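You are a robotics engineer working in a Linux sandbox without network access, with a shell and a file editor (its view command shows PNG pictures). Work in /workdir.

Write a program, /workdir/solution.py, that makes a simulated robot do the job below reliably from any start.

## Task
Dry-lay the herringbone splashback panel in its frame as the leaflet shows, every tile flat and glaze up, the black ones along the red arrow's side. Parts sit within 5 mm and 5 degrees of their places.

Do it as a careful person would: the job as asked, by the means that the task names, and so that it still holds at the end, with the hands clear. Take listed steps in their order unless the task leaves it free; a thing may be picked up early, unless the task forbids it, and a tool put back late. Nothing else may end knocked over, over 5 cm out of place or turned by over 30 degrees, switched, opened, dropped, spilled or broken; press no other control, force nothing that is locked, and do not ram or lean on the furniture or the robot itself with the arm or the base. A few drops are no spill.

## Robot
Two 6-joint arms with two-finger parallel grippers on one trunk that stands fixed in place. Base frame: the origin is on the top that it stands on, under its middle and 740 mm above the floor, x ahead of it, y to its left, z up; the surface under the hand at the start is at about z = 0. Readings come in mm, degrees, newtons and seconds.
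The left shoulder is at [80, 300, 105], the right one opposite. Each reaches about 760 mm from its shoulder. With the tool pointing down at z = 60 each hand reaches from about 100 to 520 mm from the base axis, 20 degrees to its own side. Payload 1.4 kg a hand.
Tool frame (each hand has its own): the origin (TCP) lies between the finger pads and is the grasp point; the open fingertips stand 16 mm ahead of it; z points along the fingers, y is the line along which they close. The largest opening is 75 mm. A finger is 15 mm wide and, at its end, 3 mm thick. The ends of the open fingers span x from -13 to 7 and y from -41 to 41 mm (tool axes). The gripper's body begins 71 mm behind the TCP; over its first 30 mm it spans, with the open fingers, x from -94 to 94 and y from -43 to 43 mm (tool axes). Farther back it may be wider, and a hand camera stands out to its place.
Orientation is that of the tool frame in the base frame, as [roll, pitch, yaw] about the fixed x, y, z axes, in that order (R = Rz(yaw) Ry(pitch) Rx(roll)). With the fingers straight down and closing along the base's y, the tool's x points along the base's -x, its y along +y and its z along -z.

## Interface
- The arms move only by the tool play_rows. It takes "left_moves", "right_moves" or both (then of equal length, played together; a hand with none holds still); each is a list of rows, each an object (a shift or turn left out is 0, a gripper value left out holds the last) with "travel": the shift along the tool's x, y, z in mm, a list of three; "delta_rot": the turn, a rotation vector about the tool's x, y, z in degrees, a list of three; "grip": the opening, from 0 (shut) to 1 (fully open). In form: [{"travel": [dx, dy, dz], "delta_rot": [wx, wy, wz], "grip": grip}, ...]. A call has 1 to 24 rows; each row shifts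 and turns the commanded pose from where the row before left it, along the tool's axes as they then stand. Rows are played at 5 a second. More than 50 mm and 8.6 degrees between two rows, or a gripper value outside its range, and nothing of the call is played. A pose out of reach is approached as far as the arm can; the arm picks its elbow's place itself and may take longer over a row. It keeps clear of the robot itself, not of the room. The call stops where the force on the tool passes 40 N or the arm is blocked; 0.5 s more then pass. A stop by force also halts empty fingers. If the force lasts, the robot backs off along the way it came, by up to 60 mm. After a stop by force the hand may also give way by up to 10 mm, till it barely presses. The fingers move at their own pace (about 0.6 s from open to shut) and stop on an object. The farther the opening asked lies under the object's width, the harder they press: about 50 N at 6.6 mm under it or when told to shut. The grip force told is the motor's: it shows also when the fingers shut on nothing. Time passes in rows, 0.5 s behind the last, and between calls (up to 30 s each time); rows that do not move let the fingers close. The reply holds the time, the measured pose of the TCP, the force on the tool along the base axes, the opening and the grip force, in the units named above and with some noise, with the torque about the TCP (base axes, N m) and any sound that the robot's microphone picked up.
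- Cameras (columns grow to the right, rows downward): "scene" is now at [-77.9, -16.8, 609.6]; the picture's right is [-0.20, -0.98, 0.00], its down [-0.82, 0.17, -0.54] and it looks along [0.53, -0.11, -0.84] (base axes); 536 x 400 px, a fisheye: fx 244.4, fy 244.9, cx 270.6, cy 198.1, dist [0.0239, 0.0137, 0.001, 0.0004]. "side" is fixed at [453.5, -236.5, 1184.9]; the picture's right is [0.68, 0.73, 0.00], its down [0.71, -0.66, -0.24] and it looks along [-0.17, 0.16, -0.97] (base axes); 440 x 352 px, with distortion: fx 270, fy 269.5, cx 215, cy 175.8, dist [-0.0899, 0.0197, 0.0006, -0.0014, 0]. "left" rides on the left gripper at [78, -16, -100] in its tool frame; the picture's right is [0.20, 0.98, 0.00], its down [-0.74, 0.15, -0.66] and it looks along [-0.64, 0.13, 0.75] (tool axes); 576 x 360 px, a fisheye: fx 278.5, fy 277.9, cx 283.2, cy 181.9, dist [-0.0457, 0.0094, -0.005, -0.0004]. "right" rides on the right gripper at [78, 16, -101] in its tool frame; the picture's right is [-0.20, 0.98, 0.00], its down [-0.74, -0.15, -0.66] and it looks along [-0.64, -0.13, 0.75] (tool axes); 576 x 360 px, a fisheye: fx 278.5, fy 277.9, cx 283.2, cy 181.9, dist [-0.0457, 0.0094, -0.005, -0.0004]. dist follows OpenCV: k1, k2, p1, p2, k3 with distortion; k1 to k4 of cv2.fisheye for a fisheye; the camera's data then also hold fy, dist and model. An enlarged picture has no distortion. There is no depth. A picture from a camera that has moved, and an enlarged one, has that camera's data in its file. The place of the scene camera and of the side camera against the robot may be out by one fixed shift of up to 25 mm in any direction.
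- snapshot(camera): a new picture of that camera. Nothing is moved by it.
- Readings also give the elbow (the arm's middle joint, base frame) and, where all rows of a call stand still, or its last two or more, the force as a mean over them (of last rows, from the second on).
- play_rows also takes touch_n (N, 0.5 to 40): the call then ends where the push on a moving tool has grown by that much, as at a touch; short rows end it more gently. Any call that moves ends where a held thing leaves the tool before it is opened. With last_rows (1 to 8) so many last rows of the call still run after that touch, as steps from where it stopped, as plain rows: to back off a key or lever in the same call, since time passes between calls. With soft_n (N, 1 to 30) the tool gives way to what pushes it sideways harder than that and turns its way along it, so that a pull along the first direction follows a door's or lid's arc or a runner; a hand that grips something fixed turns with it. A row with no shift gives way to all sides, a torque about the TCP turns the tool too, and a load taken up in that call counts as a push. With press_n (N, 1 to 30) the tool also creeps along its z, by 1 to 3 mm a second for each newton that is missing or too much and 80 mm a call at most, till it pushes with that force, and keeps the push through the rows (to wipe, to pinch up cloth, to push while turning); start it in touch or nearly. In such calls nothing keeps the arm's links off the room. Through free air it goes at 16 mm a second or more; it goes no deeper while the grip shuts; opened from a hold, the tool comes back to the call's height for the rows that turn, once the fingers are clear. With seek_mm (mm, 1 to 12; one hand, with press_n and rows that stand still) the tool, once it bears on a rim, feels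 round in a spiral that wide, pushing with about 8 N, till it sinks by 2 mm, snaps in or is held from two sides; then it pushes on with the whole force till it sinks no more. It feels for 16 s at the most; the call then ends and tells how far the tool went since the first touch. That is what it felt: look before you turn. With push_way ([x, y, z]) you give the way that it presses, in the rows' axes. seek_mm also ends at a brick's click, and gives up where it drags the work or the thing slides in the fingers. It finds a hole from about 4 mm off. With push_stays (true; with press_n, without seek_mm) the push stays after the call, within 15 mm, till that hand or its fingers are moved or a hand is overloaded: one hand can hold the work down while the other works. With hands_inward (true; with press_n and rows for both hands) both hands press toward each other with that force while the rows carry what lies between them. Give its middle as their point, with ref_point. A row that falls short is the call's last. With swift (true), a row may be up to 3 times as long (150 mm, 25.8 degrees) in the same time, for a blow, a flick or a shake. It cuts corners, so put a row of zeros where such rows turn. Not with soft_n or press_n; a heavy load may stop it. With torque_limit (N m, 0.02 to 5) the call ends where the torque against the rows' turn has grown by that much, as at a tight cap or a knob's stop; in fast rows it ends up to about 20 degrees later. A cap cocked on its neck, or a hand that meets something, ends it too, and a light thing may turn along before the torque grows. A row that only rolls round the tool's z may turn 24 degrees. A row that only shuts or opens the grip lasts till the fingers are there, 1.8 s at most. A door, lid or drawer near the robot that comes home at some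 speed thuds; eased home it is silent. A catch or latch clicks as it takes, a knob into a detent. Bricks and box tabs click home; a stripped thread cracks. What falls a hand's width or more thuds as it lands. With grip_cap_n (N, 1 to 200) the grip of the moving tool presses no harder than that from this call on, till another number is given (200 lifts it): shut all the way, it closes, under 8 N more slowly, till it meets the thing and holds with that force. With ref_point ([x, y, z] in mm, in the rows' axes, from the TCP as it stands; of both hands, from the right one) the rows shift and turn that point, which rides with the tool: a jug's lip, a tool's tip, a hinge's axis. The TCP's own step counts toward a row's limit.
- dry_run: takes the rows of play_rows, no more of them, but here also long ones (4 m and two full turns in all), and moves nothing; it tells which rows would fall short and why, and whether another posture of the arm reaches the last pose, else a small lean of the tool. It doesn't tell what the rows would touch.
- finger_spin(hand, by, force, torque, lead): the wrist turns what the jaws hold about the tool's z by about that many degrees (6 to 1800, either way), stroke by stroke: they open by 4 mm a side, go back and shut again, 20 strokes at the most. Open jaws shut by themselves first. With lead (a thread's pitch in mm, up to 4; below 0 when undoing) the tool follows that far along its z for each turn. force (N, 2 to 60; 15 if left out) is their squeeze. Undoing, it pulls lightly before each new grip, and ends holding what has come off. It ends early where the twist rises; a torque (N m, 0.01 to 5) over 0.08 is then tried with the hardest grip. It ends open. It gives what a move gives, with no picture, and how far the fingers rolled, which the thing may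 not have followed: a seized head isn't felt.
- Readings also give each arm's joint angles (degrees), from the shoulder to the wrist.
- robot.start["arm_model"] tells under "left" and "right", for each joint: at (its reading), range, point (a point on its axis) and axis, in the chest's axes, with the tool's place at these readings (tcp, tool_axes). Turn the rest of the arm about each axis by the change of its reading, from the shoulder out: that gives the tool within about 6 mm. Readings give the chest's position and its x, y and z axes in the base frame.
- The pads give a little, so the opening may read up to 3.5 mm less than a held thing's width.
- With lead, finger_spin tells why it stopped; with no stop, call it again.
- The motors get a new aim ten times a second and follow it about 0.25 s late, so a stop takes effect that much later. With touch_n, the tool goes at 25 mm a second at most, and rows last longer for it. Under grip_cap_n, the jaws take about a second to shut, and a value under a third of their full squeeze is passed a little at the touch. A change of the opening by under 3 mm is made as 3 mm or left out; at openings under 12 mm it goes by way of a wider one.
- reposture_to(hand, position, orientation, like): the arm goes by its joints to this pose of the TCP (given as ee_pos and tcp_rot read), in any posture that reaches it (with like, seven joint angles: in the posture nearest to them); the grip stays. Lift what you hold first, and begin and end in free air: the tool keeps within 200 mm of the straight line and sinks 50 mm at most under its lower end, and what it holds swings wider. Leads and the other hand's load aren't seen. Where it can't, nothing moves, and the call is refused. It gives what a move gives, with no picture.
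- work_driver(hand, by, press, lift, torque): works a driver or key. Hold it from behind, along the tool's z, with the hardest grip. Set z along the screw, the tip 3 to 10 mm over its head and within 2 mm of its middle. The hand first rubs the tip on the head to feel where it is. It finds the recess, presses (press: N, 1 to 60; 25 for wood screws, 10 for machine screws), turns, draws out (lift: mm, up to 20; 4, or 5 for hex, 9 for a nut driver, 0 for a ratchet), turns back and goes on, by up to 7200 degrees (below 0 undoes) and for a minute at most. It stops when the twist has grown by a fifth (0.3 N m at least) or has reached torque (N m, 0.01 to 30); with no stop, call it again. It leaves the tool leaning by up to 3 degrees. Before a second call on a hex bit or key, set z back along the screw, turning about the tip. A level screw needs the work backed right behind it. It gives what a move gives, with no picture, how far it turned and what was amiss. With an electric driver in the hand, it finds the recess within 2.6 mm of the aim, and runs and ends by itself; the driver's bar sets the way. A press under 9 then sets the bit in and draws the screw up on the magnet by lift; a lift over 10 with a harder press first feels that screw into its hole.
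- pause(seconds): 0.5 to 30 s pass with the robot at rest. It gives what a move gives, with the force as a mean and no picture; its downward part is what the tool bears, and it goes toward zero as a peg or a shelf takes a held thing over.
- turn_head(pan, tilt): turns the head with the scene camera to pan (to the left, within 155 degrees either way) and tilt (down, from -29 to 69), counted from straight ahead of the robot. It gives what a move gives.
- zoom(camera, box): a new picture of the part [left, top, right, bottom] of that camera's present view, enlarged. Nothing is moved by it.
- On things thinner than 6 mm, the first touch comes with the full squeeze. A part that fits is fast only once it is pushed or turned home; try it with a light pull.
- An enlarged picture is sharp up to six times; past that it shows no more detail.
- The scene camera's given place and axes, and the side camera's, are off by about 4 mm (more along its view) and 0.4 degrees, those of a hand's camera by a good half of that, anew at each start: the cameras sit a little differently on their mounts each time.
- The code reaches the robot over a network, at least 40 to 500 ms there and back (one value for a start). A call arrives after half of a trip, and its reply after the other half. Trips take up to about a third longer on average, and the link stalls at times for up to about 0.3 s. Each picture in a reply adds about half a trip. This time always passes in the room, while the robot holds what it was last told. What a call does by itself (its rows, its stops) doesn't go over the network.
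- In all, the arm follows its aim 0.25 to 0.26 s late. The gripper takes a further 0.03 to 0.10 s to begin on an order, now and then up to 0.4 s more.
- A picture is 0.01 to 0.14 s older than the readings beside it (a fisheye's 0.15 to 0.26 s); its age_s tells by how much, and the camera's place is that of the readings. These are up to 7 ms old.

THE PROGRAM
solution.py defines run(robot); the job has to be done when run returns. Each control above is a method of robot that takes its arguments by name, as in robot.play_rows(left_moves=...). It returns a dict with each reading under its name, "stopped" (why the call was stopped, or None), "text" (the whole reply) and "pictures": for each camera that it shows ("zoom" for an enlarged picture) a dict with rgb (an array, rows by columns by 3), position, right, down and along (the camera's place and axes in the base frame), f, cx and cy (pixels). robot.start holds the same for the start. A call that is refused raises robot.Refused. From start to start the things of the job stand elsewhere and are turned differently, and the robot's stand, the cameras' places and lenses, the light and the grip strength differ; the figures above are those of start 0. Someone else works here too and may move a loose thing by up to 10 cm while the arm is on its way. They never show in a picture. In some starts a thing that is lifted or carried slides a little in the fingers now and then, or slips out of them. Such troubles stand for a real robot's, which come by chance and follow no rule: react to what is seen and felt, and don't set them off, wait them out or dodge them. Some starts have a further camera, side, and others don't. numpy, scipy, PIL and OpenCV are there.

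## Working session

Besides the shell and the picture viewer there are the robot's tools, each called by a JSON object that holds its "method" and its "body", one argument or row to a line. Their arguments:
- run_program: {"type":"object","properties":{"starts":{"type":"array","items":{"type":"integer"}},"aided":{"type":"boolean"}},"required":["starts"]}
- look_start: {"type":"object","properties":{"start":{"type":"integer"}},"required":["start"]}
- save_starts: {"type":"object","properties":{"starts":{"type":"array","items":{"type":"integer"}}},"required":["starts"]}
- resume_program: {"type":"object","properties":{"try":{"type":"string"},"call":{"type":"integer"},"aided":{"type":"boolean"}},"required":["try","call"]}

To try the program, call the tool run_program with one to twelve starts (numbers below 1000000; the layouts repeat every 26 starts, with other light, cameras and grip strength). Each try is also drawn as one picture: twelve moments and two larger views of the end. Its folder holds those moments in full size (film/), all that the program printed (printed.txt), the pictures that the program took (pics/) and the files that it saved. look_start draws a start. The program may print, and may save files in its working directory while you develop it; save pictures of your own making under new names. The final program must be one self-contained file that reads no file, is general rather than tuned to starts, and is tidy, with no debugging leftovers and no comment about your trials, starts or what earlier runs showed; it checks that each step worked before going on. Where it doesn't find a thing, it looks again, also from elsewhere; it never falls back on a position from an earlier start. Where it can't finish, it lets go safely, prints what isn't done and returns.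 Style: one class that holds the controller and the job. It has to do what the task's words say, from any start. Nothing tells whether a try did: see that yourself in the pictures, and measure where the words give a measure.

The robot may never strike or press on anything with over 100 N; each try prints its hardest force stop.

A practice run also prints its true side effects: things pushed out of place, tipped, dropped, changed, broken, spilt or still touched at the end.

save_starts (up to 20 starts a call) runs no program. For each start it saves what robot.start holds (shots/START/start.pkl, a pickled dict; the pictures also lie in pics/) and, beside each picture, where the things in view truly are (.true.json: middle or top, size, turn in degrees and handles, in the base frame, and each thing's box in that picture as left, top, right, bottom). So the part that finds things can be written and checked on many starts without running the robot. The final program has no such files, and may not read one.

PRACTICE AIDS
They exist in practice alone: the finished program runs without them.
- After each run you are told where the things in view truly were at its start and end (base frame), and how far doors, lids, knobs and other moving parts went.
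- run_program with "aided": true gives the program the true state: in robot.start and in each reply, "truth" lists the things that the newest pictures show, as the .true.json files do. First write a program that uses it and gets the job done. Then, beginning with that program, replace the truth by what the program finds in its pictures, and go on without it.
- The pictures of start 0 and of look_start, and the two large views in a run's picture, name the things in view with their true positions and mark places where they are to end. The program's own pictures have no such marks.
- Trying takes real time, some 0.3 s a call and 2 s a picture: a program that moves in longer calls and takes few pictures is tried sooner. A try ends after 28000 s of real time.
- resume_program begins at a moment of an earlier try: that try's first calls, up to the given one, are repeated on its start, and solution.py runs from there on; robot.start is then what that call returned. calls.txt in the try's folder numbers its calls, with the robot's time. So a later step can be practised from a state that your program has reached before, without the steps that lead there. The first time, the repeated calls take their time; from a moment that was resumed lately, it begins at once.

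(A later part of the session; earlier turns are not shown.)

View /workdir/pics/z.png

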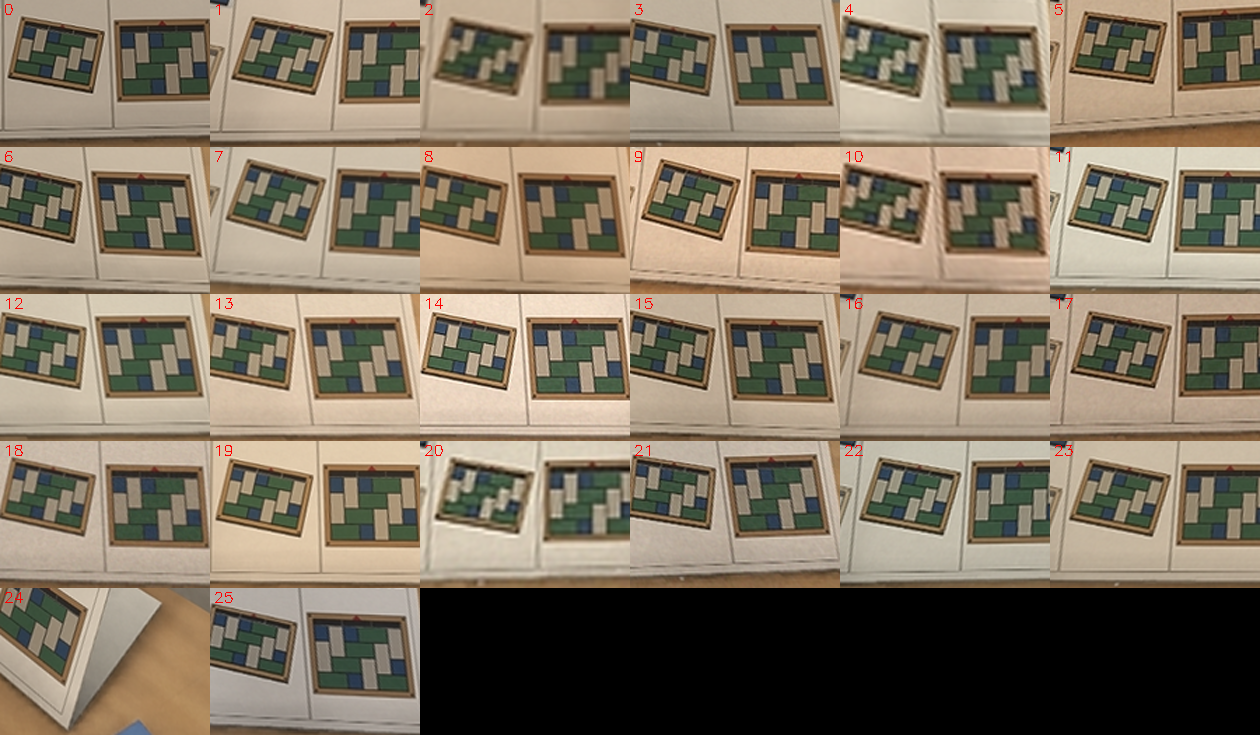

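```bash
cd /workdir && ls src && wc -l src/*.py && cat build.sh && cat src/a*.py src/b*.py
```

```text
a_head.py
b_motion.py
c_vision.py
d_map.py
e_plan.py
f_job.py
   217 src/a_head.py
   254 src/b_motion.py
   347 src/c_vision.py
   366 src/d_map.py
   205 src/e_plan.py
   422 src/f_job.py
  1811 total
#!/bin/sh
cd /workdir; cat src/*.py > core.py; if [ -n "$1" ]; then cat core.py "$@" > solution.py; else cp core.py solution.py; fi
"""Dry-lays the herringbone splashback panel in its frame, tile by tile in the leaflet's order.

The scene camera maps the bench. Every pick and every placing is then guided by the hand's own camera,
which fits the outlines of the tiles and of the frame and so also learns the arm's error.
Lengths are in mm. Poses are 4 x 4 matrices; a "change" is a shift and a rotation vector in the outer axes.
A step that fails raises RuntimeError, after which the bench is looked over again.
"""
import itertools
import math
from types import SimpleNamespace as Record

import cv2
import numpy as np
from scipy.linalg import block_diag
from scipy.optimize import linprog
from scipy.spatial.transform import Rotation

# Tiles: length, width and height. A tile's origin is the middle of its underside, its x runs along its length.
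TILE = {'white': (103, 51, 12), 'green': (103, 51, 12), 'blue': (51, 51, 12), 'black': (103, 21, 16)}
# Their glaze: half length, half width, radius of its upper edge. It ends above a bare foot.
GLAZE = {'white': (50.6, 24.65, 0.6), 'green': (50.6, 24.65, 0.6), 'blue': (24.65, 24.65, 0.6), 'black': (50.3, 9.3, 4.5)}
FOOT_HEIGHT = 6.5

# The frame: its origin is on the bench under its middle, its x points to the red arrow.
OPENING = np.array([115.0, 156.0])
BATTEN, BOARD, BATTEN_TOP = 20.0, 9.4, 15.6
MODULE, PENCIL_ROW = 52.0, 22.0

# The leaflet's steps: kind, first column (from the left), first row (from the black row, which is -1), columns, rows.
LEAFLET = [
    [('black', 0, -1, 2, 1), ('black', 2, -1, 2, 1), ('black', 4, -1, 2, 1)],
    [('blue', 0, 0, 1, 1), ('white', 0, 1, 1, 2), ('white', 1, 0, 1, 2), ('blue', 2, 0, 1, 1)],
    [('green', 3, 0, 2, 1), ('green', 2, 1, 2, 1), ('green', 1, 2, 2, 1), ('green', 0, 3, 2, 1)],
    [('white', 3, 2, 1, 2), ('white', 4, 1, 1, 2), ('white', 5, 0, 1, 2)],
    [('blue', 2, 3, 1, 1), ('blue', 5, 2, 1, 1), ('green', 4, 3, 2, 1)],
]

# The arm: swing, shoulder, elbow, wrist pitch, wrist tilt, roll.
SHOULDER_OUT, UPPER_ARM, FOREARM, WRIST_LINK = 20.0, 264.0, math.hypot(245, 60), 74.0
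FOREARM_BEND = math.atan2(60, 245)
WRIST_IN_TOOL = np.array([-44.0, 0.0, -166.3])
JOINT_LOW = np.array([-140, -80, 27, -83, -80, -112])
JOINT_HIGH = np.array([140, 112, 170, 85, 80, 112])
# Swung farther toward the other arm than this, the hand would get behind the mast.
INWARD_SWING = 105.0

# The hand, in tool axes; a finger's y counts from its pad.
FULL_OPENING = 75.0
TIP_AHEAD, TIP_HALF_LENGTH, TIP_THICKNESS = 16.0, 7.0, 3.6
TIP_CORNER = np.array([7.2, 1.8, 16.0])
FINGER_HULLS = [np.array([[x, y, z] for x, y, z in part], float) for part in (
    [(8, -.5, 16), (8, 3.5, 16), (-9, -.5, 16), (-9, 3.5, 16), (9, -.5, 0), (9, 7, 0), (-17, -.5, 0), (-17, 7, 0)],
    [(9, -.5, 0), (9, 7, 0), (-17, -.5, 0), (10, -.5, -52), (8, 28, -48), (-60, -.5, -52), (8, 28, -70), (-60, 28, -70)])]
SHUT_FINGERS = np.vstack([np.linspace([x0, 3.5 * side, 16], [x1, 26 * side, -48], 33) for x0, x1 in ((8, 9), (-9, -52)) for side in (1, -1)])
BODY_HULL = np.array(list(itertools.product((3, -94), (-46, 46), (-68, -100))), float)
HAND_BALLS = np.array([[0, 38, 4, 10], [0, -38, 4, 10], [-25, 0, -20, 10], [0, 52, -58, 14], [0, -52, -58, 14],
                       [-52, 52, -58, 14], [-52, -52, -58, 14], [-75, 30, -86, 18], [-75, -30, -86, 18],
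                       [78, 0, -100, 18], [-44, 0, -125, 34]], float)
MAST = (np.array([0.0, 0.0, 0.0]), np.array([-100.0, 0.0, 480.0]))

# What the robot itself keeps apart. Balls (x, y, z, radius) on a finger and on the hand; rods (two ends, radius) of its body.
GUARDED_FINGER = np.array([[-3, 0, 11, 5], [-36, 6, -27, 10], [3, 15, -45, 7], [-68, 3, -82, 27]], float)
GUARDED_HAND = np.array([[86, 18, -114, 8], [-46, 0, -154, 63]], float)
GUARDED_BASE = [([0, 0, 0], [0, 0, 100], 67), ([0, 69, 35], [0, -69, 35], 50)]
GUARDED_MAST = [([38, 0, 0], [-147, 0, 480], 29), ([-5, 0, 0], [-5, 0, 75], 49)]

# The corners of the bench's map, which has cells of 2 mm.
MAP_LOW, MAP_HIGH = np.array([-300, -1000]), np.array([860, 1000])

# By what a tile is above: how much a fall in brightness, as into a groove, counts toward its edge beside a fall in colour.
GROOVED = {'wood': 0.0, 'air': 0.3, 'board': 0.6}
WOOD = np.array([165.0, 126.0, 86.0])
LEANS = (0, 10, -10, 20, -20, 30, -30, 38)
GRIP_DEPTH = {'white': 4.5, 'green': 4.5, 'blue': 4.5, 'black': 8.0}
HOVER = 42.0
PARK_SWINGS = (68, 105, 35)
STEPS_PER_PLACE = 16
UP = np.array([0.0, 0.0, 1.0])
CUBE = np.array(list(itertools.product((-1, 1), repeat=3)), float)


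def make_pose(rotation, position=(0, 0, 0)):
    pose = np.eye(4)
    pose[:3, :3], pose[:3, 3] = rotation, position
    return pose


def shift(x, y, z=0.0):
    return make_pose(np.eye(3), (x, y, z))


def turn(axis, degrees):
    return make_pose(cv2.Rodrigues(np.eye(3)['xyz'.index(axis)] * math.radians(degrees))[0])


def flat(x, y, yaw, z=0.0):
    return shift(x, y, z) @ turn('z', yaw)


def inverse(pose):
    return make_pose(pose[:3, :3].T, -pose[:3, :3].T @ pose[:3, 3])


def transform(pose, points):
    return np.asarray(points, float) @ pose[:3, :3].T + pose[:3, 3]


def moved(pose, change):
    change = np.asarray(change, float)
    return make_pose(cv2.Rodrigues(change[3:])[0] @ pose[:3, :3], pose[:3, 3] + change[:3])


def change_between(start, end):
    return np.r_[end[:3, 3] - start[:3, 3], Rotation.from_matrix(end[:3, :3] @ start[:3, :3].T).as_rotvec()]


def size_of(change):
    """How far a change moves the ends of a tile."""
    return math.hypot(np.linalg.norm(change[:3]), 45 * np.linalg.norm(change[3:]))


def yaw_of(pose):
    """The direction that is square to the pose's y, in degrees: a tile's length, or the way a hand faces."""
    return math.degrees(math.atan2(-pose[0, 1], pose[1, 1]))


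def tilt_of(pose):
    return math.degrees(math.acos(min(1.0, pose[2, 2])))


def wrapped(degrees, period=360):
    return (degrees + period / 2) % period - period / 2


def spread(across, up, tilt, yaw):
    """Standard deviations of a change, from mm and degrees."""
    return np.array([across, across, up, *np.radians([tilt, tilt, yaw])])


def rectangle(pose, length, width, z=0.0):
    return transform(pose, np.array([[1, 1, 0], [-1, 1, 0], [-1, -1, 0], [1, -1, 0]]) * [length / 2, width / 2, 0] + z * UP)


def gap(one, other):
    """Room between two convex outlines seen from above; below zero where they overlap."""
    sides = np.vstack([np.roll(outline[:, :2], 1, 0) - outline[:, :2] for outline in (one, other)])
    normals = sides[:, ::-1] * [1, -1] / (np.linalg.norm(sides, axis=1, keepdims=True) + 1e-9)
    a, b = one[:, :2] @ normals.T, other[:, :2] @ normals.T
    return max((a.min(0) - b.max(0)).max(), (b.min(0) - a.max(0)).max())


def room_between(balls, rods):
    """The least room between these balls (x, y, z, radius) and these rods (two ends, radius)."""
    starts, ends, radii = (np.array(column, float) for column in zip(*rods))
    offsets, spans = balls[:, None, :3] - starts, ends - starts
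    along = np.clip((offsets * spans).sum(-1) / (spans ** 2).sum(-1), 0, 1)
    return (np.linalg.norm(offsets - along[..., None] * spans, axis=-1) - balls[:, 3:] - radii).min()


def among(thing, things):
    return any(thing is other for other in things)


def ramp(values, low, high):
    return np.clip((values - low) / (high - low), 0, 1)


# How well the pose of a thing is known before a look, along its own axes.
FIXED = spread(0.002, 0.002, 0.0005, 0.0005)
LOOSE = spread(4, 0.005, 0.005, 2)
LAID = spread(1.2, 0.005, 0.005, 0.8)
HELD = np.array([1.5, 0.7, 0.5, *np.radians([0.5, 0.6, 0.8])])
ASKEW = spread(4, 6, 8, 4)
LEVEL = spread(3, 0.005, 0.005, 3)
PERCHED = spread(3, 1.5, 1.5, 2)
# The parts of an arm's error: six joint offsets, four sags, the base's shift, and what is left at the present pose.
ARM_DOUBT = np.diag(np.r_[np.radians([1, 1, 1, 2.5, 2.5, 2.5, 0.7, 0.7, 0.7, 0.7]), 14, 14, 1.5, spread(2, 1.5, 0.9, 0.9)] ** 2)


class Tiler:
    """The controller of both arms and the job that it does."""

    def __init__(self, robot):
        self.robot = robot
        self.arms = [self.make_arm('left', 0), self.make_arm('right', 1)]
        self.take_readings(robot.start)
        for arm in self.arms:
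            arm.command = arm.reading
            arm.mount = inverse(arm.reading) @ self.camera_pose(robot.start['pictures'][arm.name])
            arm.lens = arm.mount
        self.scene_pose = self.camera_pose(robot.start['pictures']['scene'])
        self.scene_correction = np.eye(4)
        self.frame = None
        self.bench = None
        self.park_swings = itertools.cycle(PARK_SWINGS)
        self.tiles = []
        self.fallen = []
        self.setbacks = []
        self.slots = [self.make_slot(*entry) for step in LEAFLET for entry in step]

    def make_arm(self, name, index):
        start = self.robot.start
        base = np.array(start['chest position'], float)
        base[:2] += start['arm_model'][name]['point'][0][:2]
        return Record(name=name, index=index, base=base, reading=None, command=None, width=None, held=None, hold=None, grasp=None,
                      lost=None, error=np.zeros(19), doubt=ARM_DOUBT.copy(), backdrop=0.0, calibrated=False)

    @staticmethod
    def make_slot(kind, column, row, columns, rows):
        """A tile's place in the frame. The aim leaves a little room at the battens that are met last."""
        x = OPENING[0] - (PENCIL_ROW / 2 if row < 0 else PENCIL_ROW + MODULE * (row + rows / 2))
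        y = OPENING[1] - MODULE * (column + columns / 2)
        yaw = 90 if columns > rows else 0
        spare = {(3, 2): 1.2, (4, 1): 0.6}.get((column, row), 0.0)
        return Record(kind=kind, place=flat(x, y, yaw, BOARD), tile=None, steps=0, widened=0, nudges=0,
                      name=f'{kind} tile (column {column + 1}, row {row + 2})',
                      aim=flat(x + 0.006 * (OPENING[0] - x) + 0.1, 0.994 * y - spare, yaw, BOARD))

    # ---------------------------------------------------------------- kinematics

    @staticmethod
    def posture(arm, tool):
        """Joint angles and joint places for a tool pose, as near as the arm can stretch."""
        wrist = tool[:3, 3] + tool[:3, :3] @ WRIST_IN_TOOL
        swing = math.atan2(wrist[1] - arm.base[1], wrist[0] - arm.base[0])
        out, across = np.array([math.cos(swing), math.sin(swing), 0]), np.array([-math.sin(swing), math.cos(swing), 0])
        pitch = math.atan2(out @ tool[:3, 2], tool[2, 2]) % (2 * math.pi)
        sideways = across @ tool[:3, :3]
        shoulder = arm.base + SHOULDER_OUT * out
        hinge = wrist - WRIST_LINK * (math.sin(pitch) * out + math.cos(pitch) * UP)
        ahead, above = (hinge - shoulder) @ out, hinge[2] - shoulder[2]
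        bend = math.acos(max(-1, min(1, (ahead ** 2 + above ** 2 - UPPER_ARM ** 2 - FOREARM ** 2) / (2 * UPPER_ARM * FOREARM))))
        lift = math.atan2(ahead, above) - math.atan2(FOREARM * math.sin(bend), UPPER_ARM + FOREARM * math.cos(bend))
        elbow = shoulder + UPPER_ARM * (math.sin(lift) * out + math.cos(lift) * UP)
        angles = np.array([swing, lift, bend + FOREARM_BEND, pitch - lift - bend - FOREARM_BEND,
                           -math.asin(max(-1, min(1, sideways[2]))), math.atan2(sideways[0], sideways[1])])
        return Record(angles=angles, pitch=pitch, out=out, across=across, chain=np.array([shoulder, elbow, hinge, wrist]))

    def error_map(self, arm, tool):
        """The matrix that turns the parts of the arm's error into a change of the tool's pose."""
        posture = self.posture(arm, tool)
        shoulder, elbow, hinge, wrist = posture.chain
        tilt_axis = math.cos(posture.pitch) * posture.out - math.sin(posture.pitch) * UP
        axes = np.array([UP, posture.across, posture.across, posture.across, tilt_axis, tool[:3, 2]])
        levers = tool[:3, 3] - np.array([arm.base, shoulder, elbow, hinge, wrist, wrist])
        joints = np.vstack([np.cross(axes, levers).T, axes.T])
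        loads = [(wrist - shoulder) @ posture.out / 400, (wrist - elbow) @ posture.out / 250,
                 math.sin(posture.pitch), math.sin(posture.angles[4])]
        return np.hstack([joints, joints[:, 1:5] * loads, np.eye(6)[:, :3], np.eye(6)])

    def true_pose(self, arm):
        return moved(arm.reading, self.error_map(arm, arm.reading) @ arm.error)

    def reading_for(self, arm, tool):
        reading = tool
        for _ in range(3):
            reading = moved(tool, -self.error_map(arm, reading) @ arm.error)
        return reading

    def learn_error(self, arm, change, covariance):
        """Kalman update from a picture which moved the tool's estimate by this change."""
        to_pose = self.error_map(arm, arm.reading)
        before = to_pose @ arm.doubt @ to_pose.T
        gain = arm.doubt @ to_pose.T @ np.linalg.inv(before)
        arm.error = arm.error + gain @ change
        arm.doubt = arm.doubt - gain @ (before - covariance) @ gain.T
        arm.doubt[13:, 13:] += np.diag(spread(0.5, 0.4, 0.25, 0.25) ** 2)

    def take_readings(self, reply):
        for arm in self.arms:
            reading = make_pose(Rotation.from_euler('xyz', reply[arm.name + '_tcp_rot'], degrees=True).as_matrix(),
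                                reply[arm.name + '_ee_pos'])
            if arm.reading is not None:
                way = change_between(arm.reading, reading)
                kept = np.r_[np.ones(13), np.full(6, math.exp(-np.linalg.norm(way[:3]) / 250 - np.linalg.norm(way[3:]) / 1.2))]
                arm.error = arm.error * kept
                arm.doubt = arm.doubt * np.outer(kept, kept)
                arm.doubt[13:, 13:] += np.diag(spread(2, 1.5, 0.9, 0.9) ** 2) * (1 - kept[-1] ** 2)
            arm.reading, arm.width = reading, reply[arm.name + '_width']

    def room_to_body(self, arm, tool, chain, opening):
        """How near the arm and its load come to the limit that the robot keeps round its own body."""
        shoulder, elbow, hinge, _ = chain
        finger = GUARDED_FINGER + [0, opening / 2, 0, 0]
        hand = np.vstack([finger, finger * [1, -1, 1, 1], GUARDED_HAND * [1, -np.sign(arm.base[1]), 1, 1]])
        if arm.held is not None:
            hand = np.vstack([hand, np.c_[rectangle(arm.hold, *TILE[arm.held.kind][:2]), [-8] * 4]])
        hand[:, :3] = transform(tool, hand[:, :3])
        own, other = ([(base * [1, 1, 0] + start, base * [1, 1, 0] + end, radius) for start, end, radius in GUARDED_BASE]
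                      for base in (arm.base, self.arms[1 - arm.index].base))
        other.append((other[0][1], other[0][1] + UPPER_ARM * UP, 53))
        forearm = np.c_[np.linspace(hinge, elbow, 4), [42] * 4]
        hand_and_forearm = np.vstack([hand, forearm])
        # The mast's shape is only roughly known, so room beside it counts for less.
        to_mast = room_between(hand_and_forearm, GUARDED_MAST)
        return min(room_between(hand, own + [(shoulder, elbow, 53)]), room_between(hand_and_forearm, other), to_mast, to_mast / 3)

    def clearances(self, arm, tool, opening):
        """What a pose leaves to spare, in degrees or mm: at the joints' ends, the robot's body, the bench and the leaflet."""
        own, reading = shift(*-arm.error[10:13]) @ tool, self.reading_for(arm, tool)
        posture = self.posture(arm, own)
        for angles, slack in ((posture.angles, [3, 3, 0, 3, 3, 3]), (self.posture(arm, reading).angles, [0, 0, 9, 0, 0, 0])):
            yield (np.minimum(np.degrees(angles) - JOINT_LOW, JOINT_HIGH - np.degrees(angles)) + slack).min()
        yield INWARD_SWING + math.degrees(posture.angles[0]) * np.sign(arm.base[1])
        yield self.room_to_body(arm, reading, posture.chain, opening)
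        hand, radii = HAND_BALLS[:, :3].copy(), HAND_BALLS[:, 3]
        hand[:7, 1] -= np.sign(hand[:7, 1]) * (FULL_OPENING - opening) / 2
        hand = transform(tool, hand)
        yield (hand[3:, 2] - radii[3:]).min() - 17
        if self.bench is not None:
            _, elbow, hinge, wrist = posture.chain + arm.error[10:13]
            load = np.zeros((0, 3)) if arm.held is None else self.footprint(arm.held, tool @ arm.hold)
            balls = np.vstack([hand, wrist, hinge, (hinge + elbow) / 2, elbow, load])
            under_leaning_leaflet = balls - 0.2 * balls[:, 2:] * self.frame.pose[:3, 0]
            yield (self.bench.to_leaflet[self.cells(under_leaning_leaflet)] - np.r_[radii, 38, 40, 35, 40, [5] * len(load)]).min() - 7
            if not self.bench.top[self.cells(tool[:3, 3])]:
                yield 270 - math.dist(own[:2, 3], arm.base[:2])

    def within_reach(self, arm, tool, margin=0.0, opening=FULL_OPENING):
        return all(clearance >= margin for clearance in self.clearances(arm, tool, opening))

    @staticmethod
    def cells(points):
        cells = (np.clip(points[..., :2], MAP_LOW, MAP_HIGH - 2) - MAP_LOW).astype(int) // 2
        return cells[..., 0], cells[..., 1]

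    @staticmethod
    def about_base(arm, swing, radius, z, facing=0.0, lean=0.0):
        """A tool pose in the arm's own terms; a positive lean points the fingers the way the hand faces."""
        return flat(*arm.base[:2], swing) @ flat(radius, 0, facing, z) @ turn('y', 180 - lean)

    def route(self, arm, start, goal, opening, leeway):
        """Poses that lead round the arm's base from start to goal, drawing in where needed, and with hardly less room than these two."""
        def terms(tool):
            x, y = tool[:2, 3] - arm.base[:2]
            swing = math.degrees(math.atan2(y, x))
            rest = change_between(turn('y', 180), turn('z', -yaw_of(tool)) @ tool)[3:]
            return np.r_[swing, math.hypot(x, y), tool[2, 3], wrapped(yaw_of(tool) - swing), np.degrees(rest)]

        def leg(a, b):
            way = np.abs(b - a)
            length = math.hypot(math.radians(way[0]) * max(a[1], b[1]), way[1], way[2])
            count = math.ceil(max(length / 32, (abs(b[0] - a[0] + b[3] - a[3]) + way[4:].sum()) / 7, way[3] / 10, way[0] / 7, 1))
            return [flat(*arm.base[:2], c[0]) @ flat(c[1], 0, c[3], c[2]) @ moved(turn('y', 180), np.r_[0, 0, 0, np.radians(c[4:])])
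                    for c in np.linspace(a, b, count + 1)[1:]]

        first, last = terms(start), terms(goal)
        choices = [[first, last]]
        for radius in (max(first[1], last[1]), min(first[1], last[1]), 400, 330, 260, 200, 160):
            for upright in (False, True) if arm.held is None else (False,):
                stops = [np.r_[end[0], radius, end[2:4], end[4:] * (not upright)] for end in (first, last)]
                choices.append([first, *stops, last])
        best, most = None, -math.inf
        at_ends = min(*self.clearances(arm, start, opening), *self.clearances(arm, goal, opening))
        for stops in choices:
            poses = [pose for a, b in zip(stops, stops[1:]) if np.abs(a - b).max() > 0.01 for pose in leg(a, b)] or [goal]
            room = min(min(self.clearances(arm, pose, opening)) for pose in poses)
            if room > most:
                best, most = poses, room
            if room > min(at_ends - 2, 8):
                break
        if most < min(at_ends, 0) - leeway:
            raise RuntimeError(f'no free way for the {arm.name} arm')
        return best

    # ---------------------------------------------------------------- moving

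    def play(self, arm, commands, opening=None):
        """Sends the arm through these commanded poses; tells whether it got through them all."""
        for first in range(0, len(commands), 24):
            rows = []
            for command in commands[first:first + 24]:
                row = change_between(np.eye(4), inverse(arm.command) @ command)
                rows.append({'travel': row[:3].tolist(), 'delta_rot': np.degrees(row[3:]).tolist()})
                if opening is not None:
                    rows[-1]['grip'] = min(1.0, opening / FULL_OPENING)
                arm.command = command
            try:
                reply = self.robot.play_rows(**{arm.name + '_moves': rows})
            except self.robot.Refused as refusal:
                arm.command = arm.reading
                raise RuntimeError(f'a move was refused: {refusal}')
            self.take_readings(reply)
            through = not reply['stopped'] and not any('out of reach' in key for key in reply)
            if not through:
                arm.command = arm.reading
            if arm.held is not None and opening is None and arm.width < TILE[arm.held.kind][1] - 6:
                self.lose(arm, self.let_go(arm))
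                self.fallen.append(self.stray(arm.lost.kind, arm.lost.pose))
                raise RuntimeError('the tile slipped out of the fingers')
            if not through:
                return False
        return True

    def move_by(self, arm, change, step=15.0, opening=None):
        """A straight move of the command, in rows of about this length."""
        change = np.asarray(change, float)
        count = math.ceil(max(np.linalg.norm(change[:3]) / step, np.linalg.norm(change[3:]) / 0.08, 1))
        return self.play(arm, [moved(arm.command, change * (i + 1) / count) for i in range(count)], opening)

    def move_to(self, arm, goal, step=15.0, opening=None):
        """A straight move through free air."""
        done = self.move_by(arm, change_between(arm.command, self.reading_for(arm, goal)), step, opening)
        if size_of(change_between(arm.command, arm.reading)) > 7:
            arm.command = arm.reading
        return done

    def travel(self, arm, goal, opening=None, leeway=4):
        """A longer move through free air, with the other arm out of the way."""
        for _ in range(3):
            poses = self.route(arm, self.true_pose(arm), goal, arm.width if opening is None else opening, leeway)
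            commands = [self.reading_for(arm, pose) for pose in poses]
            lead = change_between(arm.command, commands[0])
            if np.linalg.norm(lead[:3]) > 45 or np.linalg.norm(lead[3:]) > 0.14:
                commands.insert(0, moved(arm.command, lead / 2))
            self.play(arm, commands + commands[-1:], opening)
            miss = size_of(change_between(self.true_pose(arm), goal))
            if miss > 7:
                arm.command = arm.reading
            if miss < 14:
                return
        raise RuntimeError(f'the {arm.name} arm did not get where it was sent')

    def settle(self, arm, goal, sideways, up, lead=8.0, tries=6):
        """Creeps up on a pose by the readings, to these tolerances. The command leads by so much at most, which limits the push."""
        for attempt in range(tries + 1):
            miss = change_between(self.true_pose(arm), goal)
            near = size_of(miss * [1, 1, 0, 1, 1, 1]) < sideways and abs(miss[2]) < up
            if near or attempt == tries:
                return near
            ahead = change_between(arm.reading, moved(arm.command, miss * (0.8 if attempt else 1.0)))
            if attempt:
                ahead = np.clip(ahead, -spread(lead, lead, 3, 3), spread(lead, lead, 3, 3))
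            if not self.move_by(arm, change_between(arm.command, moved(arm.reading, ahead)), 4) and attempt:
                return False

    def relax(self, arm):
        """Takes the push off the hand, so that it does not jump when it lets go."""
        lead = change_between(arm.reading, arm.command)[:3]
        excess = lead - np.clip(lead, [-2.5, -2.5, -5], [2.5, 2.5, 2])
        if np.abs(excess).max() > 1:
            self.move_by(arm, np.r_[-excess, 0, 0, 0])

    def set_opening(self, arm, opening):
        self.play(arm, [arm.command], opening)

    @staticmethod
    def raised(arm, tool, height):
        """The pose so far above; once clear of the tiles it also draws in, as the arm reaches less far higher up."""
        out = tool[:2, 3] - arm.base[:2]
        radius = np.linalg.norm(out)
        return shift(*(-out / radius * 0.4 * max(0.0, height - 22) * ramp(radius, 380, 460)), height) @ tool

    def rise(self, arm):
        """Up to the height at which the hand and its load pass over everything."""
        tool = self.true_pose(arm)
        missing = HOVER + TIP_AHEAD + 8 - tool[2, 3]
        if missing > 6:
            self.move_by(arm, [0, 0, min(missing, 20), 0, 0, 0], 7)
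            self.move_to(arm, self.raised(arm, tool, missing))

    def park(self, arm, swing=PARK_SWINGS[0]):
        goal = self.about_base(arm, math.copysign(swing, arm.base[1]), 200, 110)
        if size_of(change_between(self.true_pose(arm), goal)) > 30:
            self.rise(arm)
            self.travel(arm, goal, leeway=math.inf)

    def let_go(self, arm):
        tile, arm.held = arm.held, None
        tile.pose = self.true_pose(arm) @ arm.hold
        return tile
```

```bash
cd /workdir && cat src/c*.py
```

```text
    # ---------------------------------------------------------------- pictures

    @staticmethod
    def camera_pose(picture):
        u, _, vt = np.linalg.svd(np.array([picture['right'], picture['down'], picture['along']], float).T)
        return make_pose(u @ vt, picture['position'])

    def zoom(self, camera, box):
        picture = self.robot.zoom(camera=camera, box=[float(edge) for edge in box])['pictures']['zoom']
        return Record(rgb=self.balanced(np.asarray(picture['rgb'], np.float32)), f=picture['f'], centre=np.array([picture['cx'], picture['cy']]),
                      pose=self.camera_pose(picture), covered=np.zeros(np.shape(picture['rgb'])[:2], np.uint8))

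    @staticmethod
    def balanced(rgb):
        """Takes out a camera's brightness and colour cast, by giving the wood its usual colour."""
        sample = np.log(rgb[::4, ::4].reshape(-1, 3) + 1)
        warm, cool = sample[:, 0] - sample[:, 1], sample[:, 2] - sample[:, 1]
        wood = sample[(warm - cool > 0.48) & (warm > 0.13) & (warm < 0.45) & (sample[:, 1] > 4.2)]
        if len(wood) < 300:
            return rgb
        gain = np.log(WOOD / WOOD[1]) - np.median(wood - wood[:, 1:2], 0) + math.log(WOOD[1]) - np.median(wood[:, 1])
        return rgb * np.float32(np.exp(gain))

    @staticmethod
    def pixels(view, points):
        local = transform(inverse(view.pose), points)
        return view.centre + view.f * local[..., :2] / np.maximum(local[..., 2:], 1.0)

    @staticmethod
    def in_sight(view, pixels):
        height, width = view.covered.shape
        x, y = np.clip(pixels[..., 0], 0, width - 1).astype(int), np.clip(pixels[..., 1], 0, height - 1).astype(int)
        return (x > 2) & (y > 2) & (x < width - 3) & (y < height - 3) & (view.covered[y, x] == 0)

    def cover(self, view, points):
        """Marks the part of the picture that this convex piece of the robot takes up."""
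        hull = cv2.convexHull(np.clip(self.pixels(view, points), -5000, 5000).round().astype(np.int32))
        cv2.fillConvexPoly(view.covered, hull, 1)
        cv2.polylines(view.covered, [hull], True, 1, 5)

    def hand_view(self, arm, box=(100, 0, 476, 250)):
        view = self.zoom(arm.name, box)
        view.tool = self.true_pose(arm)
        view.pose = view.tool @ arm.lens
        for hull, side in itertools.product(FINGER_HULLS, (1, -1)):
            self.cover(view, transform(view.tool, (hull + [0, arm.width / 2, 0]) * [1, side, 1]))
        self.cover(view, transform(view.tool, BODY_HULL))
        return view

    def box_round(self, camera, point, half):
        """A box in a fisheye's picture round this point, which is given in the camera's axes."""
        picture = self.robot.start['pictures'][camera]
        aside = math.hypot(*point[:2]) + 1e-6
        angle = math.atan2(aside, point[2])
        angle *= 1 + sum(k * angle ** (2 * i + 2) for i, k in enumerate(picture['dist']))
        height, width = np.shape(picture['rgb'])[:2]
        middle = np.array([picture['cx'], picture['cy']]) + picture['f'] * angle * point[:2] / aside
        middle = np.clip(middle, half, [width - half, height - half])
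        return np.r_[middle - half, middle + half]

    def scene_view(self, point, half=95):
        """An enlarged picture from the scene camera round this point of the bench."""
        view = self.zoom('scene', self.box_round('scene', transform(inverse(self.scene_correction @ self.scene_pose), point), half))
        view.pose = self.scene_correction @ view.pose
        for arm in self.arms:
            chain = np.vstack([arm.base * [1, 1, 0], self.posture(arm, arm.reading).chain]) + arm.error[10:13]
            for start, end in zip(chain, chain[1:]):
                self.cover(view, np.vstack([start + 36 * CUBE, end + 36 * CUBE]))
            hand = transform(self.true_pose(arm), HAND_BALLS[:, :3])[:, None] + 0.7 * HAND_BALLS[:, 3, None, None] * CUBE
            self.cover(view, np.vstack([*hand, chain[-1] + 30 * CUBE]))
        self.cover(view, np.vstack([MAST[0] + 30 * CUBE, MAST[1] + 8 * CUBE]))
        return view

    def find_fingertips(self, arm):
        """Where the hand's camera truly sits against the fingers, from the tips of the open fingers; None if unclear."""
        view = self.zoom(arm.name, self.box_round(arm.name, transform(inverse(arm.mount), TIP_CORNER * [1, 0, 1]), 125))
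        view.pose = arm.mount
        # The fingers stay dark from picture to picture, while dark things behind them do not.
        arm.backdrop = np.maximum(arm.backdrop, cv2.GaussianBlur(view.rgb.max(-1), (0, 0), 0.8))
        normal_matrix, pull = np.zeros((3, 3)), np.zeros(3)
        rays = []
        for side in (1, -1):
            tip = (TIP_CORNER + [0, arm.width / 2, 0]) * [1, side, 1]
            x, y = self.pixels(view, tip).astype(int)
            window = arm.backdrop[y - 45:y + 70, x - 55:x + 56]
            finger = behind = np.percentile(window[-20:], 12)
            for least in (1.45, 1):
                labels = cv2.connectedComponents(np.uint8(window < least * (finger + behind) / 2))[1]
                rows, columns = np.nonzero(labels == np.bincount(labels[-8:].ravel(), minlength=2)[1:].argmax() + 1)
                if not len(rows) or rows.min() < 8:
                    return None
                column = columns[rows <= rows.min() + 3].mean()
                behind = np.median(window[rows.min() - 8:rows.min() - 3, int(column)])
            found = np.array([x - 55 + column, y - 45.5 + rows.min()])
            ray = arm.mount[:3, :3] @ np.r_[(found - view.centre) / view.f, 1]
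            rays.append((np.eye(3) - np.outer(ray, ray) / (ray @ ray), tip))
            normal_matrix += rays[-1][0]
            pull += rays[-1][0] @ tip
        place = np.linalg.solve(normal_matrix, pull)
        fits = all(np.linalg.norm(across @ (tip - place)) < 0.7 for across, tip in rays)
        return place if fits and np.linalg.norm(place - arm.mount[:3, 3]) < 11 else None

    # ---------------------------------------------------------------- coarse search in a view from above

    def from_above(self, views, low, high, z):
        """Colour classes on a level plane, in cells of 2 mm from its corner low to its corner high."""
        x, y = np.meshgrid(np.arange(low[0], high[0], 2.0), np.arange(low[1], high[1], 2.0), indexing='ij')
        points = np.stack([x, y, np.full_like(x, z)], -1)
        rgb, rank = np.zeros(points.shape, np.float32), np.zeros(x.shape)
        for view in views:
            pixels = self.pixels(view, points)
            own_rank = self.in_sight(view, pixels) / (1 + np.abs(pixels - len(view.rgb) / 2).max(-1))
            better = own_rank > rank
            rgb[better] = cv2.remap(cv2.blur(view.rgb, (2, 2)), pixels.astype(np.float32) + 0.5, None, cv2.INTER_LINEAR)[better]
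            rank[better] = own_rank[better]
        seen = rank > 0
        red, green, blue = (np.log(rgb + 8) - np.log(WOOD + 8)).transpose(2, 0, 1)
        warm, cool = red - green, blue - green
        thing = ramp(cool - warm, 0.18, 0.36) * seen
        classes = {'thing': thing, 'wood': seen - thing, 'red': ramp(warm, 0.25, 0.45) * seen,
                   'green': ramp(-warm - cool, 0.02, 0.16) * thing, 'blue': ramp(cool, 0.46, 0.58) * ramp(-warm, 0.35, 0.48) * thing}
        neutral = np.clip(thing - classes['green'] - classes['blue'], 0, 1)
        classes.update(black=neutral * ramp(-green, 0.35, 0.8), white=neutral * ramp(green, -0.2, 0.3))
        smooth = cv2.GaussianBlur(np.dstack([green, 2 * warm, 2 * cool]).astype(np.float32), (0, 0), 0.7)
        step = cv2.morphologyEx(smooth, cv2.MORPH_GRADIENT, np.ones((3, 3), np.uint8)).max(-1)
        classes['edge'] = ramp(step, 0.08, 0.25) * cv2.erode(np.uint8(seen), np.ones((5, 5), np.uint8))
        return Record(low=np.asarray(low[:2], float), seen=seen, **{name: np.float32(values) for name, values in classes.items()})

    @staticmethod
    def stencil(size, yaw, inner, outer):
        """Weights for the band between two distances from a rectangle's outline (below zero: inside it)."""
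        cells = np.arange(-(half := int(math.hypot(*np.add(size, 2 * max(outer, 0))) / 4) + 1), half + 1) * 2.0
        c, s = math.cos(math.radians(yaw)), math.sin(math.radians(yaw))
        distance = np.maximum(np.abs(c * cells[:, None] + s * cells) - size[0] / 2, np.abs(c * cells - s * cells[:, None]) - size[1] / 2)
        weights = (ramp(distance, inner - 1, inner + 1) * ramp(-distance, -outer - 1, 1 - outer)).astype(np.float32)
        return weights / weights.sum()

    def match(self, plan, size, yaws, inside, around, inside_band=(-99, -2), around_band=(5, 13), apart=24):
        """Places (score, x, y, yaw), best first, where a rectangle of one class lies within a band of another."""
        best, best_yaw = np.full(inside.shape, -9, np.float32), np.zeros(inside.shape)
        for yaw in yaws:
            score = sum(cv2.filter2D(2 * values - plan.seen, -1, self.stencil(size, yaw, *band), borderType=cv2.BORDER_CONSTANT)
                        for values, band in ((inside, inside_band), (around, around_band))) / 2
            best_yaw[score > best] = yaw
            best = np.maximum(best, score)
        rows, columns = np.nonzero((best == cv2.dilate(best, np.ones((apart // 2 | 1,) * 2, np.uint8))) & (best > 0.1))
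        return sorted(((best[i, j], *(plan.low + [2 * i, 2 * j]), best_yaw[i, j]) for i, j in zip(rows, columns)), reverse=True)

    def share(self, plan, values, pose, length, width):
        """The mean of a class over a rectangle."""
        along, across = np.meshgrid(np.linspace(-length / 2, length / 2, 25), np.linspace(-width / 2, width / 2, 13))
        cells = (transform(pose, np.stack([along, across, 0 * along], -1))[..., 1::-1] - plan.low[::-1]) / 2
        return float(cv2.remap(np.float32(values), np.float32(cells), None, cv2.INTER_LINEAR).mean())

    def has_colour(self, plan, kind, pose):
        """Highlights may bleach much of a glaze, so a little of its colour tells."""
        shares = {name: self.share(plan, getattr(plan, name), pose, *np.subtract(TILE[kind][:2], 8)) for name in TILE}
        if kind == 'green':
            return shares['green'] > 0.15
        if kind == 'white':
            return shares['green'] <= 0.15 and shares['blue'] + shares['black'] < 0.2
        return shares['green'] < 0.3 and (shares['black'] + shares['blue'] > 0.15 if kind == 'black' else shares['blue'] + shares['white'] > 0.35)

    # ---------------------------------------------------------------- exact fit of outlines

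    @staticmethod
    def outline(kind, eye, ground):
        """Edges that an eye at this place in a thing's own axes sees: points, direction, outward normal, signal."""
        def silhouette(normal, out, top, radius):
            ahead, above = eye @ normal - out, eye[2] - top
            return normal * (out - radius + radius * above / math.hypot(ahead, above)) \
                + UP * (top - radius - radius * ahead / math.hypot(ahead, above))

        edges = []
        for axis, sign in itertools.product((0, 1), (1, -1)):
            normal, direction = sign * np.eye(3)[axis], np.eye(3)[1 - axis]
            if kind == 'frame':
                inner, half = OPENING[axis], OPENING[1 - axis] - 4
                if eye @ normal < inner:
                    lines = [(normal * (inner + 0.5) + UP * BATTEN_TOP, half, -normal, 'batten'),
                             (normal * inner + UP * BOARD, half, -normal, 'wood')]
                else:
                    lines = [(normal * inner + UP * BATTEN_TOP, half, -normal, 'wood')]
                if eye @ normal < inner + BATTEN:
                    lines.append((normal * (inner + BATTEN) + UP * BATTEN_TOP, half + BATTEN, normal, 'batten'))
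                else:
                    lines.append((normal * (inner + BATTEN) + UP * BOARD, half + BATTEN, normal, 'wood'))
            else:
                *halves, radius = GLAZE[kind]
                half = halves[1 - axis] - radius - 1.5
                beyond = eye @ normal - halves[axis]
                if kind == 'black' and ground != 'wood' and beyond > 4:
                    lines = [(normal * halves[axis] + UP * FOOT_HEIGHT, half, normal, 'foot')]
                elif beyond < 10:
                    signal = 'glaze' if kind == 'black' and ground == 'wood' else kind
                    lines = [(silhouette(normal, halves[axis], TILE[kind][2], radius), half, normal, signal)]
                elif kind == 'black':
                    # The lower its side is seen from, the farther up it mirrors the bench.
                    lines = [(normal * halves[axis] + UP * (9.5 + 3.3 * ramp(beyond / eye[2], 0.3, 0.9)), half, normal, 'glaze')]
                else:
                    lines = [(normal * (halves[axis] - 0.2) + UP * (TILE[kind][2] - 0.3), half, normal, 'top')]
            for middle, half, outward, signal in lines:
                count = max(6, int(half / (3 if kind == 'frame' else 2)))
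                edges.append((middle + np.linspace(-half, half, count)[:, None] * direction, direction, outward, signal))
        return edges

    @staticmethod
    def solids(kind):
        """A thing as boxes in its own axes: lower and upper corner."""
        if kind != 'frame':
            corner = np.array([*GLAZE[kind][:2], TILE[kind][2]])
            return [(corner * [-1, -1, 0], corner)]
        x, y = OPENING
        return [(np.array([x0, y0, 0]), np.array([x1, y1, BATTEN_TOP])) for x0, y0, x1, y1 in (
            (x, -y - BATTEN, x + BATTEN, y + BATTEN), (-x - BATTEN, -y - BATTEN, -x, y + BATTEN),
            (-x, y, x, y + BATTEN), (-x, -y - BATTEN, x, -y))]

    def ground(self, thing):
        """What a thing is seen against: the bench's wood, the frame's board that it lies on, or the air above that."""
        if thing.spread is HELD:
            return 'air' if self.floor_under(thing) else 'wood'
        return 'board' if thing.pose[2, 3] > 3 else 'wood'

    def find_edges(self, view, things, poses, reach):
        """Looks for the things' edges within this many mm of where these poses put them."""
        eye, parts = view.pose[:3, 3], []
        grounds = np.array([self.ground(thing) for thing in things])
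        for index, (thing, pose) in enumerate(zip(things, poses)):
            for points, direction, outward, signal in self.outline(thing.kind, transform(inverse(pose), eye), grounds[index]):
                parts.append([points, transform(pose, points)] + [np.repeat([value], len(points), 0) for value in (
                    pose[:3, :3] @ direction, pose[:3, :3] @ outward, signal, index, len(parts), int(direction[0]))])
        local, points, direction, outward, signal, owner, line, axis = (np.concatenate(column) for column in zip(*parts))
        pixels = self.pixels(view, points)
        along = self.pixels(view, points + direction) - pixels
        along /= np.linalg.norm(along, axis=1, keepdims=True) + 1e-9
        normal = along[:, ::-1] * [-1, 1]
        normal *= np.sign(((self.pixels(view, points + outward) - pixels) * normal).sum(1))[:, None]
        depth = (points - eye) @ view.pose[:3, 2]
        scale = np.hypot(view.f, ((pixels - view.centre) * normal).sum(1)) / np.maximum(depth, 1)
        shown = (depth > 20) & self.in_sight(view, pixels + 3 * normal) & self.in_sight(view, pixels - 3 * normal)
        # Far off and at a grazing angle, the edges of the frame and the panel run into each other.
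        crowded = np.array([thing.kind == 'frame' or thing.spread is LAID for thing in things])[owner]
        shown &= ~crowded | (np.linalg.norm(points - eye, axis=1) < np.maximum(190, 3 * (eye[2] - points[:, 2])))
        # In the frame, a black tile does not stand out from another tile or from the dark gap along a batten.
        dark = (np.array([thing.kind == 'black' for thing in things]) & (grounds != 'wood'))[owner]
        if dark.any():
            behind = eye + (points - eye) * (BATTEN_TOP - eye[2]) / (points[:, 2:] - eye[2])
            past_batten = (np.abs(transform(inverse(self.frame.pose), behind)[:, :2]) - OPENING).max(1)
            shown &= ~dark | (past_batten < -8) | (past_batten > 3)
        for index, (thing, pose) in enumerate(zip(things, poses)):
            start = transform(inverse(pose), points)
            nearest = np.where(dark & (signal == 'black') & (thing.kind != 'frame'), -1, 0)
            ray = transform(inverse(pose), eye) - start + 1e-9
            for low, high in self.solids(thing.kind):
                near, far = np.sort([(low - 0.6 - start) / ray, (high + 0.6 - start) / ray], 0)
                shown &= (owner == index) | (np.maximum(near.max(1), nearest) > far.min(1))
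        total = np.bincount(owner, minlength=len(things))
        local, signal, owner, line, axis, pixels, along, normal, scale = (
            column[shown] for column in (local, signal, owner, line, axis, pixels, along, normal, scale))
        edges = Record(local=local, owner=owner, line=line, axis=axis, normal=normal, scale=scale, signal=signal, total=total,
                       pixels=pixels, found=np.zeros(len(owner), bool))
        if len(owner):
            grooved = np.array([GROOVED[ground] for ground in grounds])[owner, None]
            offset, edges.found = self.find_steps(view, pixels, along, normal, signal, grooved, np.maximum(2.5, reach * scale))
            edges.pixels = pixels + offset[:, None] * normal
        return edges

    @staticmethod
    def find_steps(view, pixels, along, normal, signal, grooved, reach):
        """The strongest fall of each point's colour signal along its normal: its offset, and whether it is clear."""
        pace = np.maximum(0.5, reach / 20)
        offsets = np.arange(-25, 26) * pace[:, None]
        colours = sum(cv2.remap(view.rgb, np.float32((pixels + k * along)[:, None] + offsets[..., None] * normal[:, None]),
                                None, cv2.INTER_LINEAR, borderMode=cv2.BORDER_REPLICATE) for k in range(-2, 3)) / 5
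        red, green, blue = np.log(colours + 12).transpose(2, 0, 1)
        brightest = cv2.morphologyEx(np.maximum(np.maximum(red, green), blue), cv2.MORPH_OPEN, np.ones((1, 7), np.uint8))
        signals = {'green': 1.5 * (green - np.maximum(red, blue)) + grooved * green, 'blue': blue - np.maximum(red, green) + grooved * blue,
                   'white': np.minimum(np.minimum(red, green), blue), 'black': -0.6 * brightest,
                   'top': blue, 'glaze': blue - red, 'foot': blue - red - 0.4 * brightest, 'wood': red - blue, 'batten': 2 * red}
        values = np.select([(signal == name)[:, None] for name in signals], list(signals.values()))
        fall = np.zeros_like(values)
        fall[:, 5:-5] = (values[:, 2:-8] + values[:, 3:-7] - values[:, 7:-3] - values[:, 8:-2]) / 2
        nearness = np.exp(-0.5 * (offsets / reach[:, None]) ** 2) * (np.abs(offsets) <= reach[:, None])
        row, peak = np.arange(len(pixels)), np.clip((fall * nearness).argmax(1), 5, 45)
        window = colours[row[:, None], peak[:, None] + np.arange(-4, 5)]
        contrast = window[:, :1] - window[:, -1:]
        inside = np.clip(((window - window[:, -1:]) * contrast).sum(-1) / ((contrast ** 2).sum(-1) + 1e-3), 0, 1)
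        return (offsets[row, peak] + (inside.sum(1) - 4.5) * pace,
                (fall[row, peak] > 0.1) & (np.abs(offsets[row, peak]) < reach - pace))

    def fit(self, view, pivot, covariance, things, reaches=(7, 4, 2.5, 1.5, 1.2), start=0.0):
        """Moves the camera (about the pivot) and the things till their outlines lie on the picture's edges.

        Each thing has a kind, a pose and a spread (in its own axes, or a covariance); a held tile rides with the camera.
        """
        count = len(things) + 1
        axes = [np.kron(np.eye(2), thing.pose[:3, :3]) for thing in things]
        priors = [np.linalg.inv(covariance)] + [
            a / thing.spread ** 2 @ a.T if thing.spread.ndim == 1 else np.linalg.inv(thing.spread) for a, thing in zip(axes, things)]
        changes = np.zeros((count, 6))
        changes[0] = start
        seen_from = Record(**vars(view))
        rides = np.array([among(thing, [arm.held for arm in self.arms]) for thing in things])
        rounded = np.array([thing.kind == 'black' for thing in things])

        def arrange():
            correction = moved(pivot, changes[0]) @ inverse(pivot)
            seen_from.pose = correction @ view.pose
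            return [(correction if held else np.eye(4)) @ moved(thing.pose, change)
                    for thing, change, held in zip(things, changes[1:], rides)]

        for reach in reaches:
            edges = self.find_edges(seen_from, things, arrange(), reach)
            rows = np.arange(len(edges.owner))[:, None]
            for _ in range(4):
                poses = np.array(arrange())
                origins = poses[edges.owner, :3, 3]
                points = np.einsum('nij,nj->ni', poses[edges.owner, :3, :3], edges.local) + origins
                miss = ((self.pixels(seen_from, points) - edges.pixels) * edges.normal).sum(1) / edges.scale
                local = transform(inverse(seen_from.pose), points)
                slope = np.c_[edges.normal, -(edges.normal * local[:, :2]).sum(1) / local[:, 2]] @ seen_from.pose[:3, :3].T
                slope /= np.linalg.norm(slope, axis=1, keepdims=True)
                jacobian = np.zeros((len(miss), 6 * count))
                jacobian[:, :6] = -np.c_[slope, np.cross(points - pivot[:3, 3] - changes[0, :3], slope)] * ~rides[edges.owner, None]
                jacobian[rows, 6 * edges.owner[:, None] + np.arange(6, 12)] = np.c_[slope, np.cross(points - origins, slope)]
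                noise = (0.3 + 0.3 / edges.scale) * np.where(rounded[edges.owner], 1.8, 1.0)
                weight = edges.found / noise ** 2 / (1 + (miss / np.maximum(0.8 * noise, reach / 4)) ** 2)
                # All points of one edge share a small error, and a thing may lie much farther off than expected.
                by_line = (np.unique(edges.line)[:, None] == edges.line) * weight
                shared = by_line / (by_line.sum(1) + 1e-9)[:, None]
                bias = shared @ noise / 2
                weighted = jacobian.T * weight - ((by_line @ jacobian).T * bias ** 2 / (1 + by_line.sum(1) * bias ** 2)) @ by_line
                prior = block_diag(*(part / (1 + change @ part @ change / 12) for part, change in zip(priors, changes)))
                information = weighted @ jacobian + prior
                changes -= np.linalg.solve(information, weighted @ miss + prior @ changes.ravel()).reshape(-1, 6)
        edges.miss, edges.agrees = miss, edges.found & (np.abs(miss) < 1.6 * noise)
        shown, agreeing = (np.bincount(2 * edges.owner + edges.axis, weights, 2 * len(things)).reshape(-1, 2)
                           for weights in (None, edges.agrees))
        doubt, by_axis = np.linalg.inv(information), agreeing / np.maximum(shown, 6)
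        # The ends of a black tile in the frame are mostly hidden.
        pinned = np.where(rounded & [self.ground(thing) == 'board' for thing in things], by_axis[:, 1], by_axis.min(1))
        return Record(change=changes[0], poses=arrange(), camera=seen_from.pose, covariance=doubt[:6, :6], edges=edges,
                      doubts=[doubt[i:i + 6, i:i + 6] for i in range(6, 6 * count, 6)],
                      agreeing=agreeing.sum(1), points=shown.sum(1), shown=shown.sum(1) / edges.total,
                      support=agreeing.sum(1) / np.maximum(shown.sum(1), 1), pinned=pinned,
                      sides=[np.sum(np.bincount(edges.line, edges.agrees & (edges.owner == i)) >= 3) for i in range(len(things))])
```

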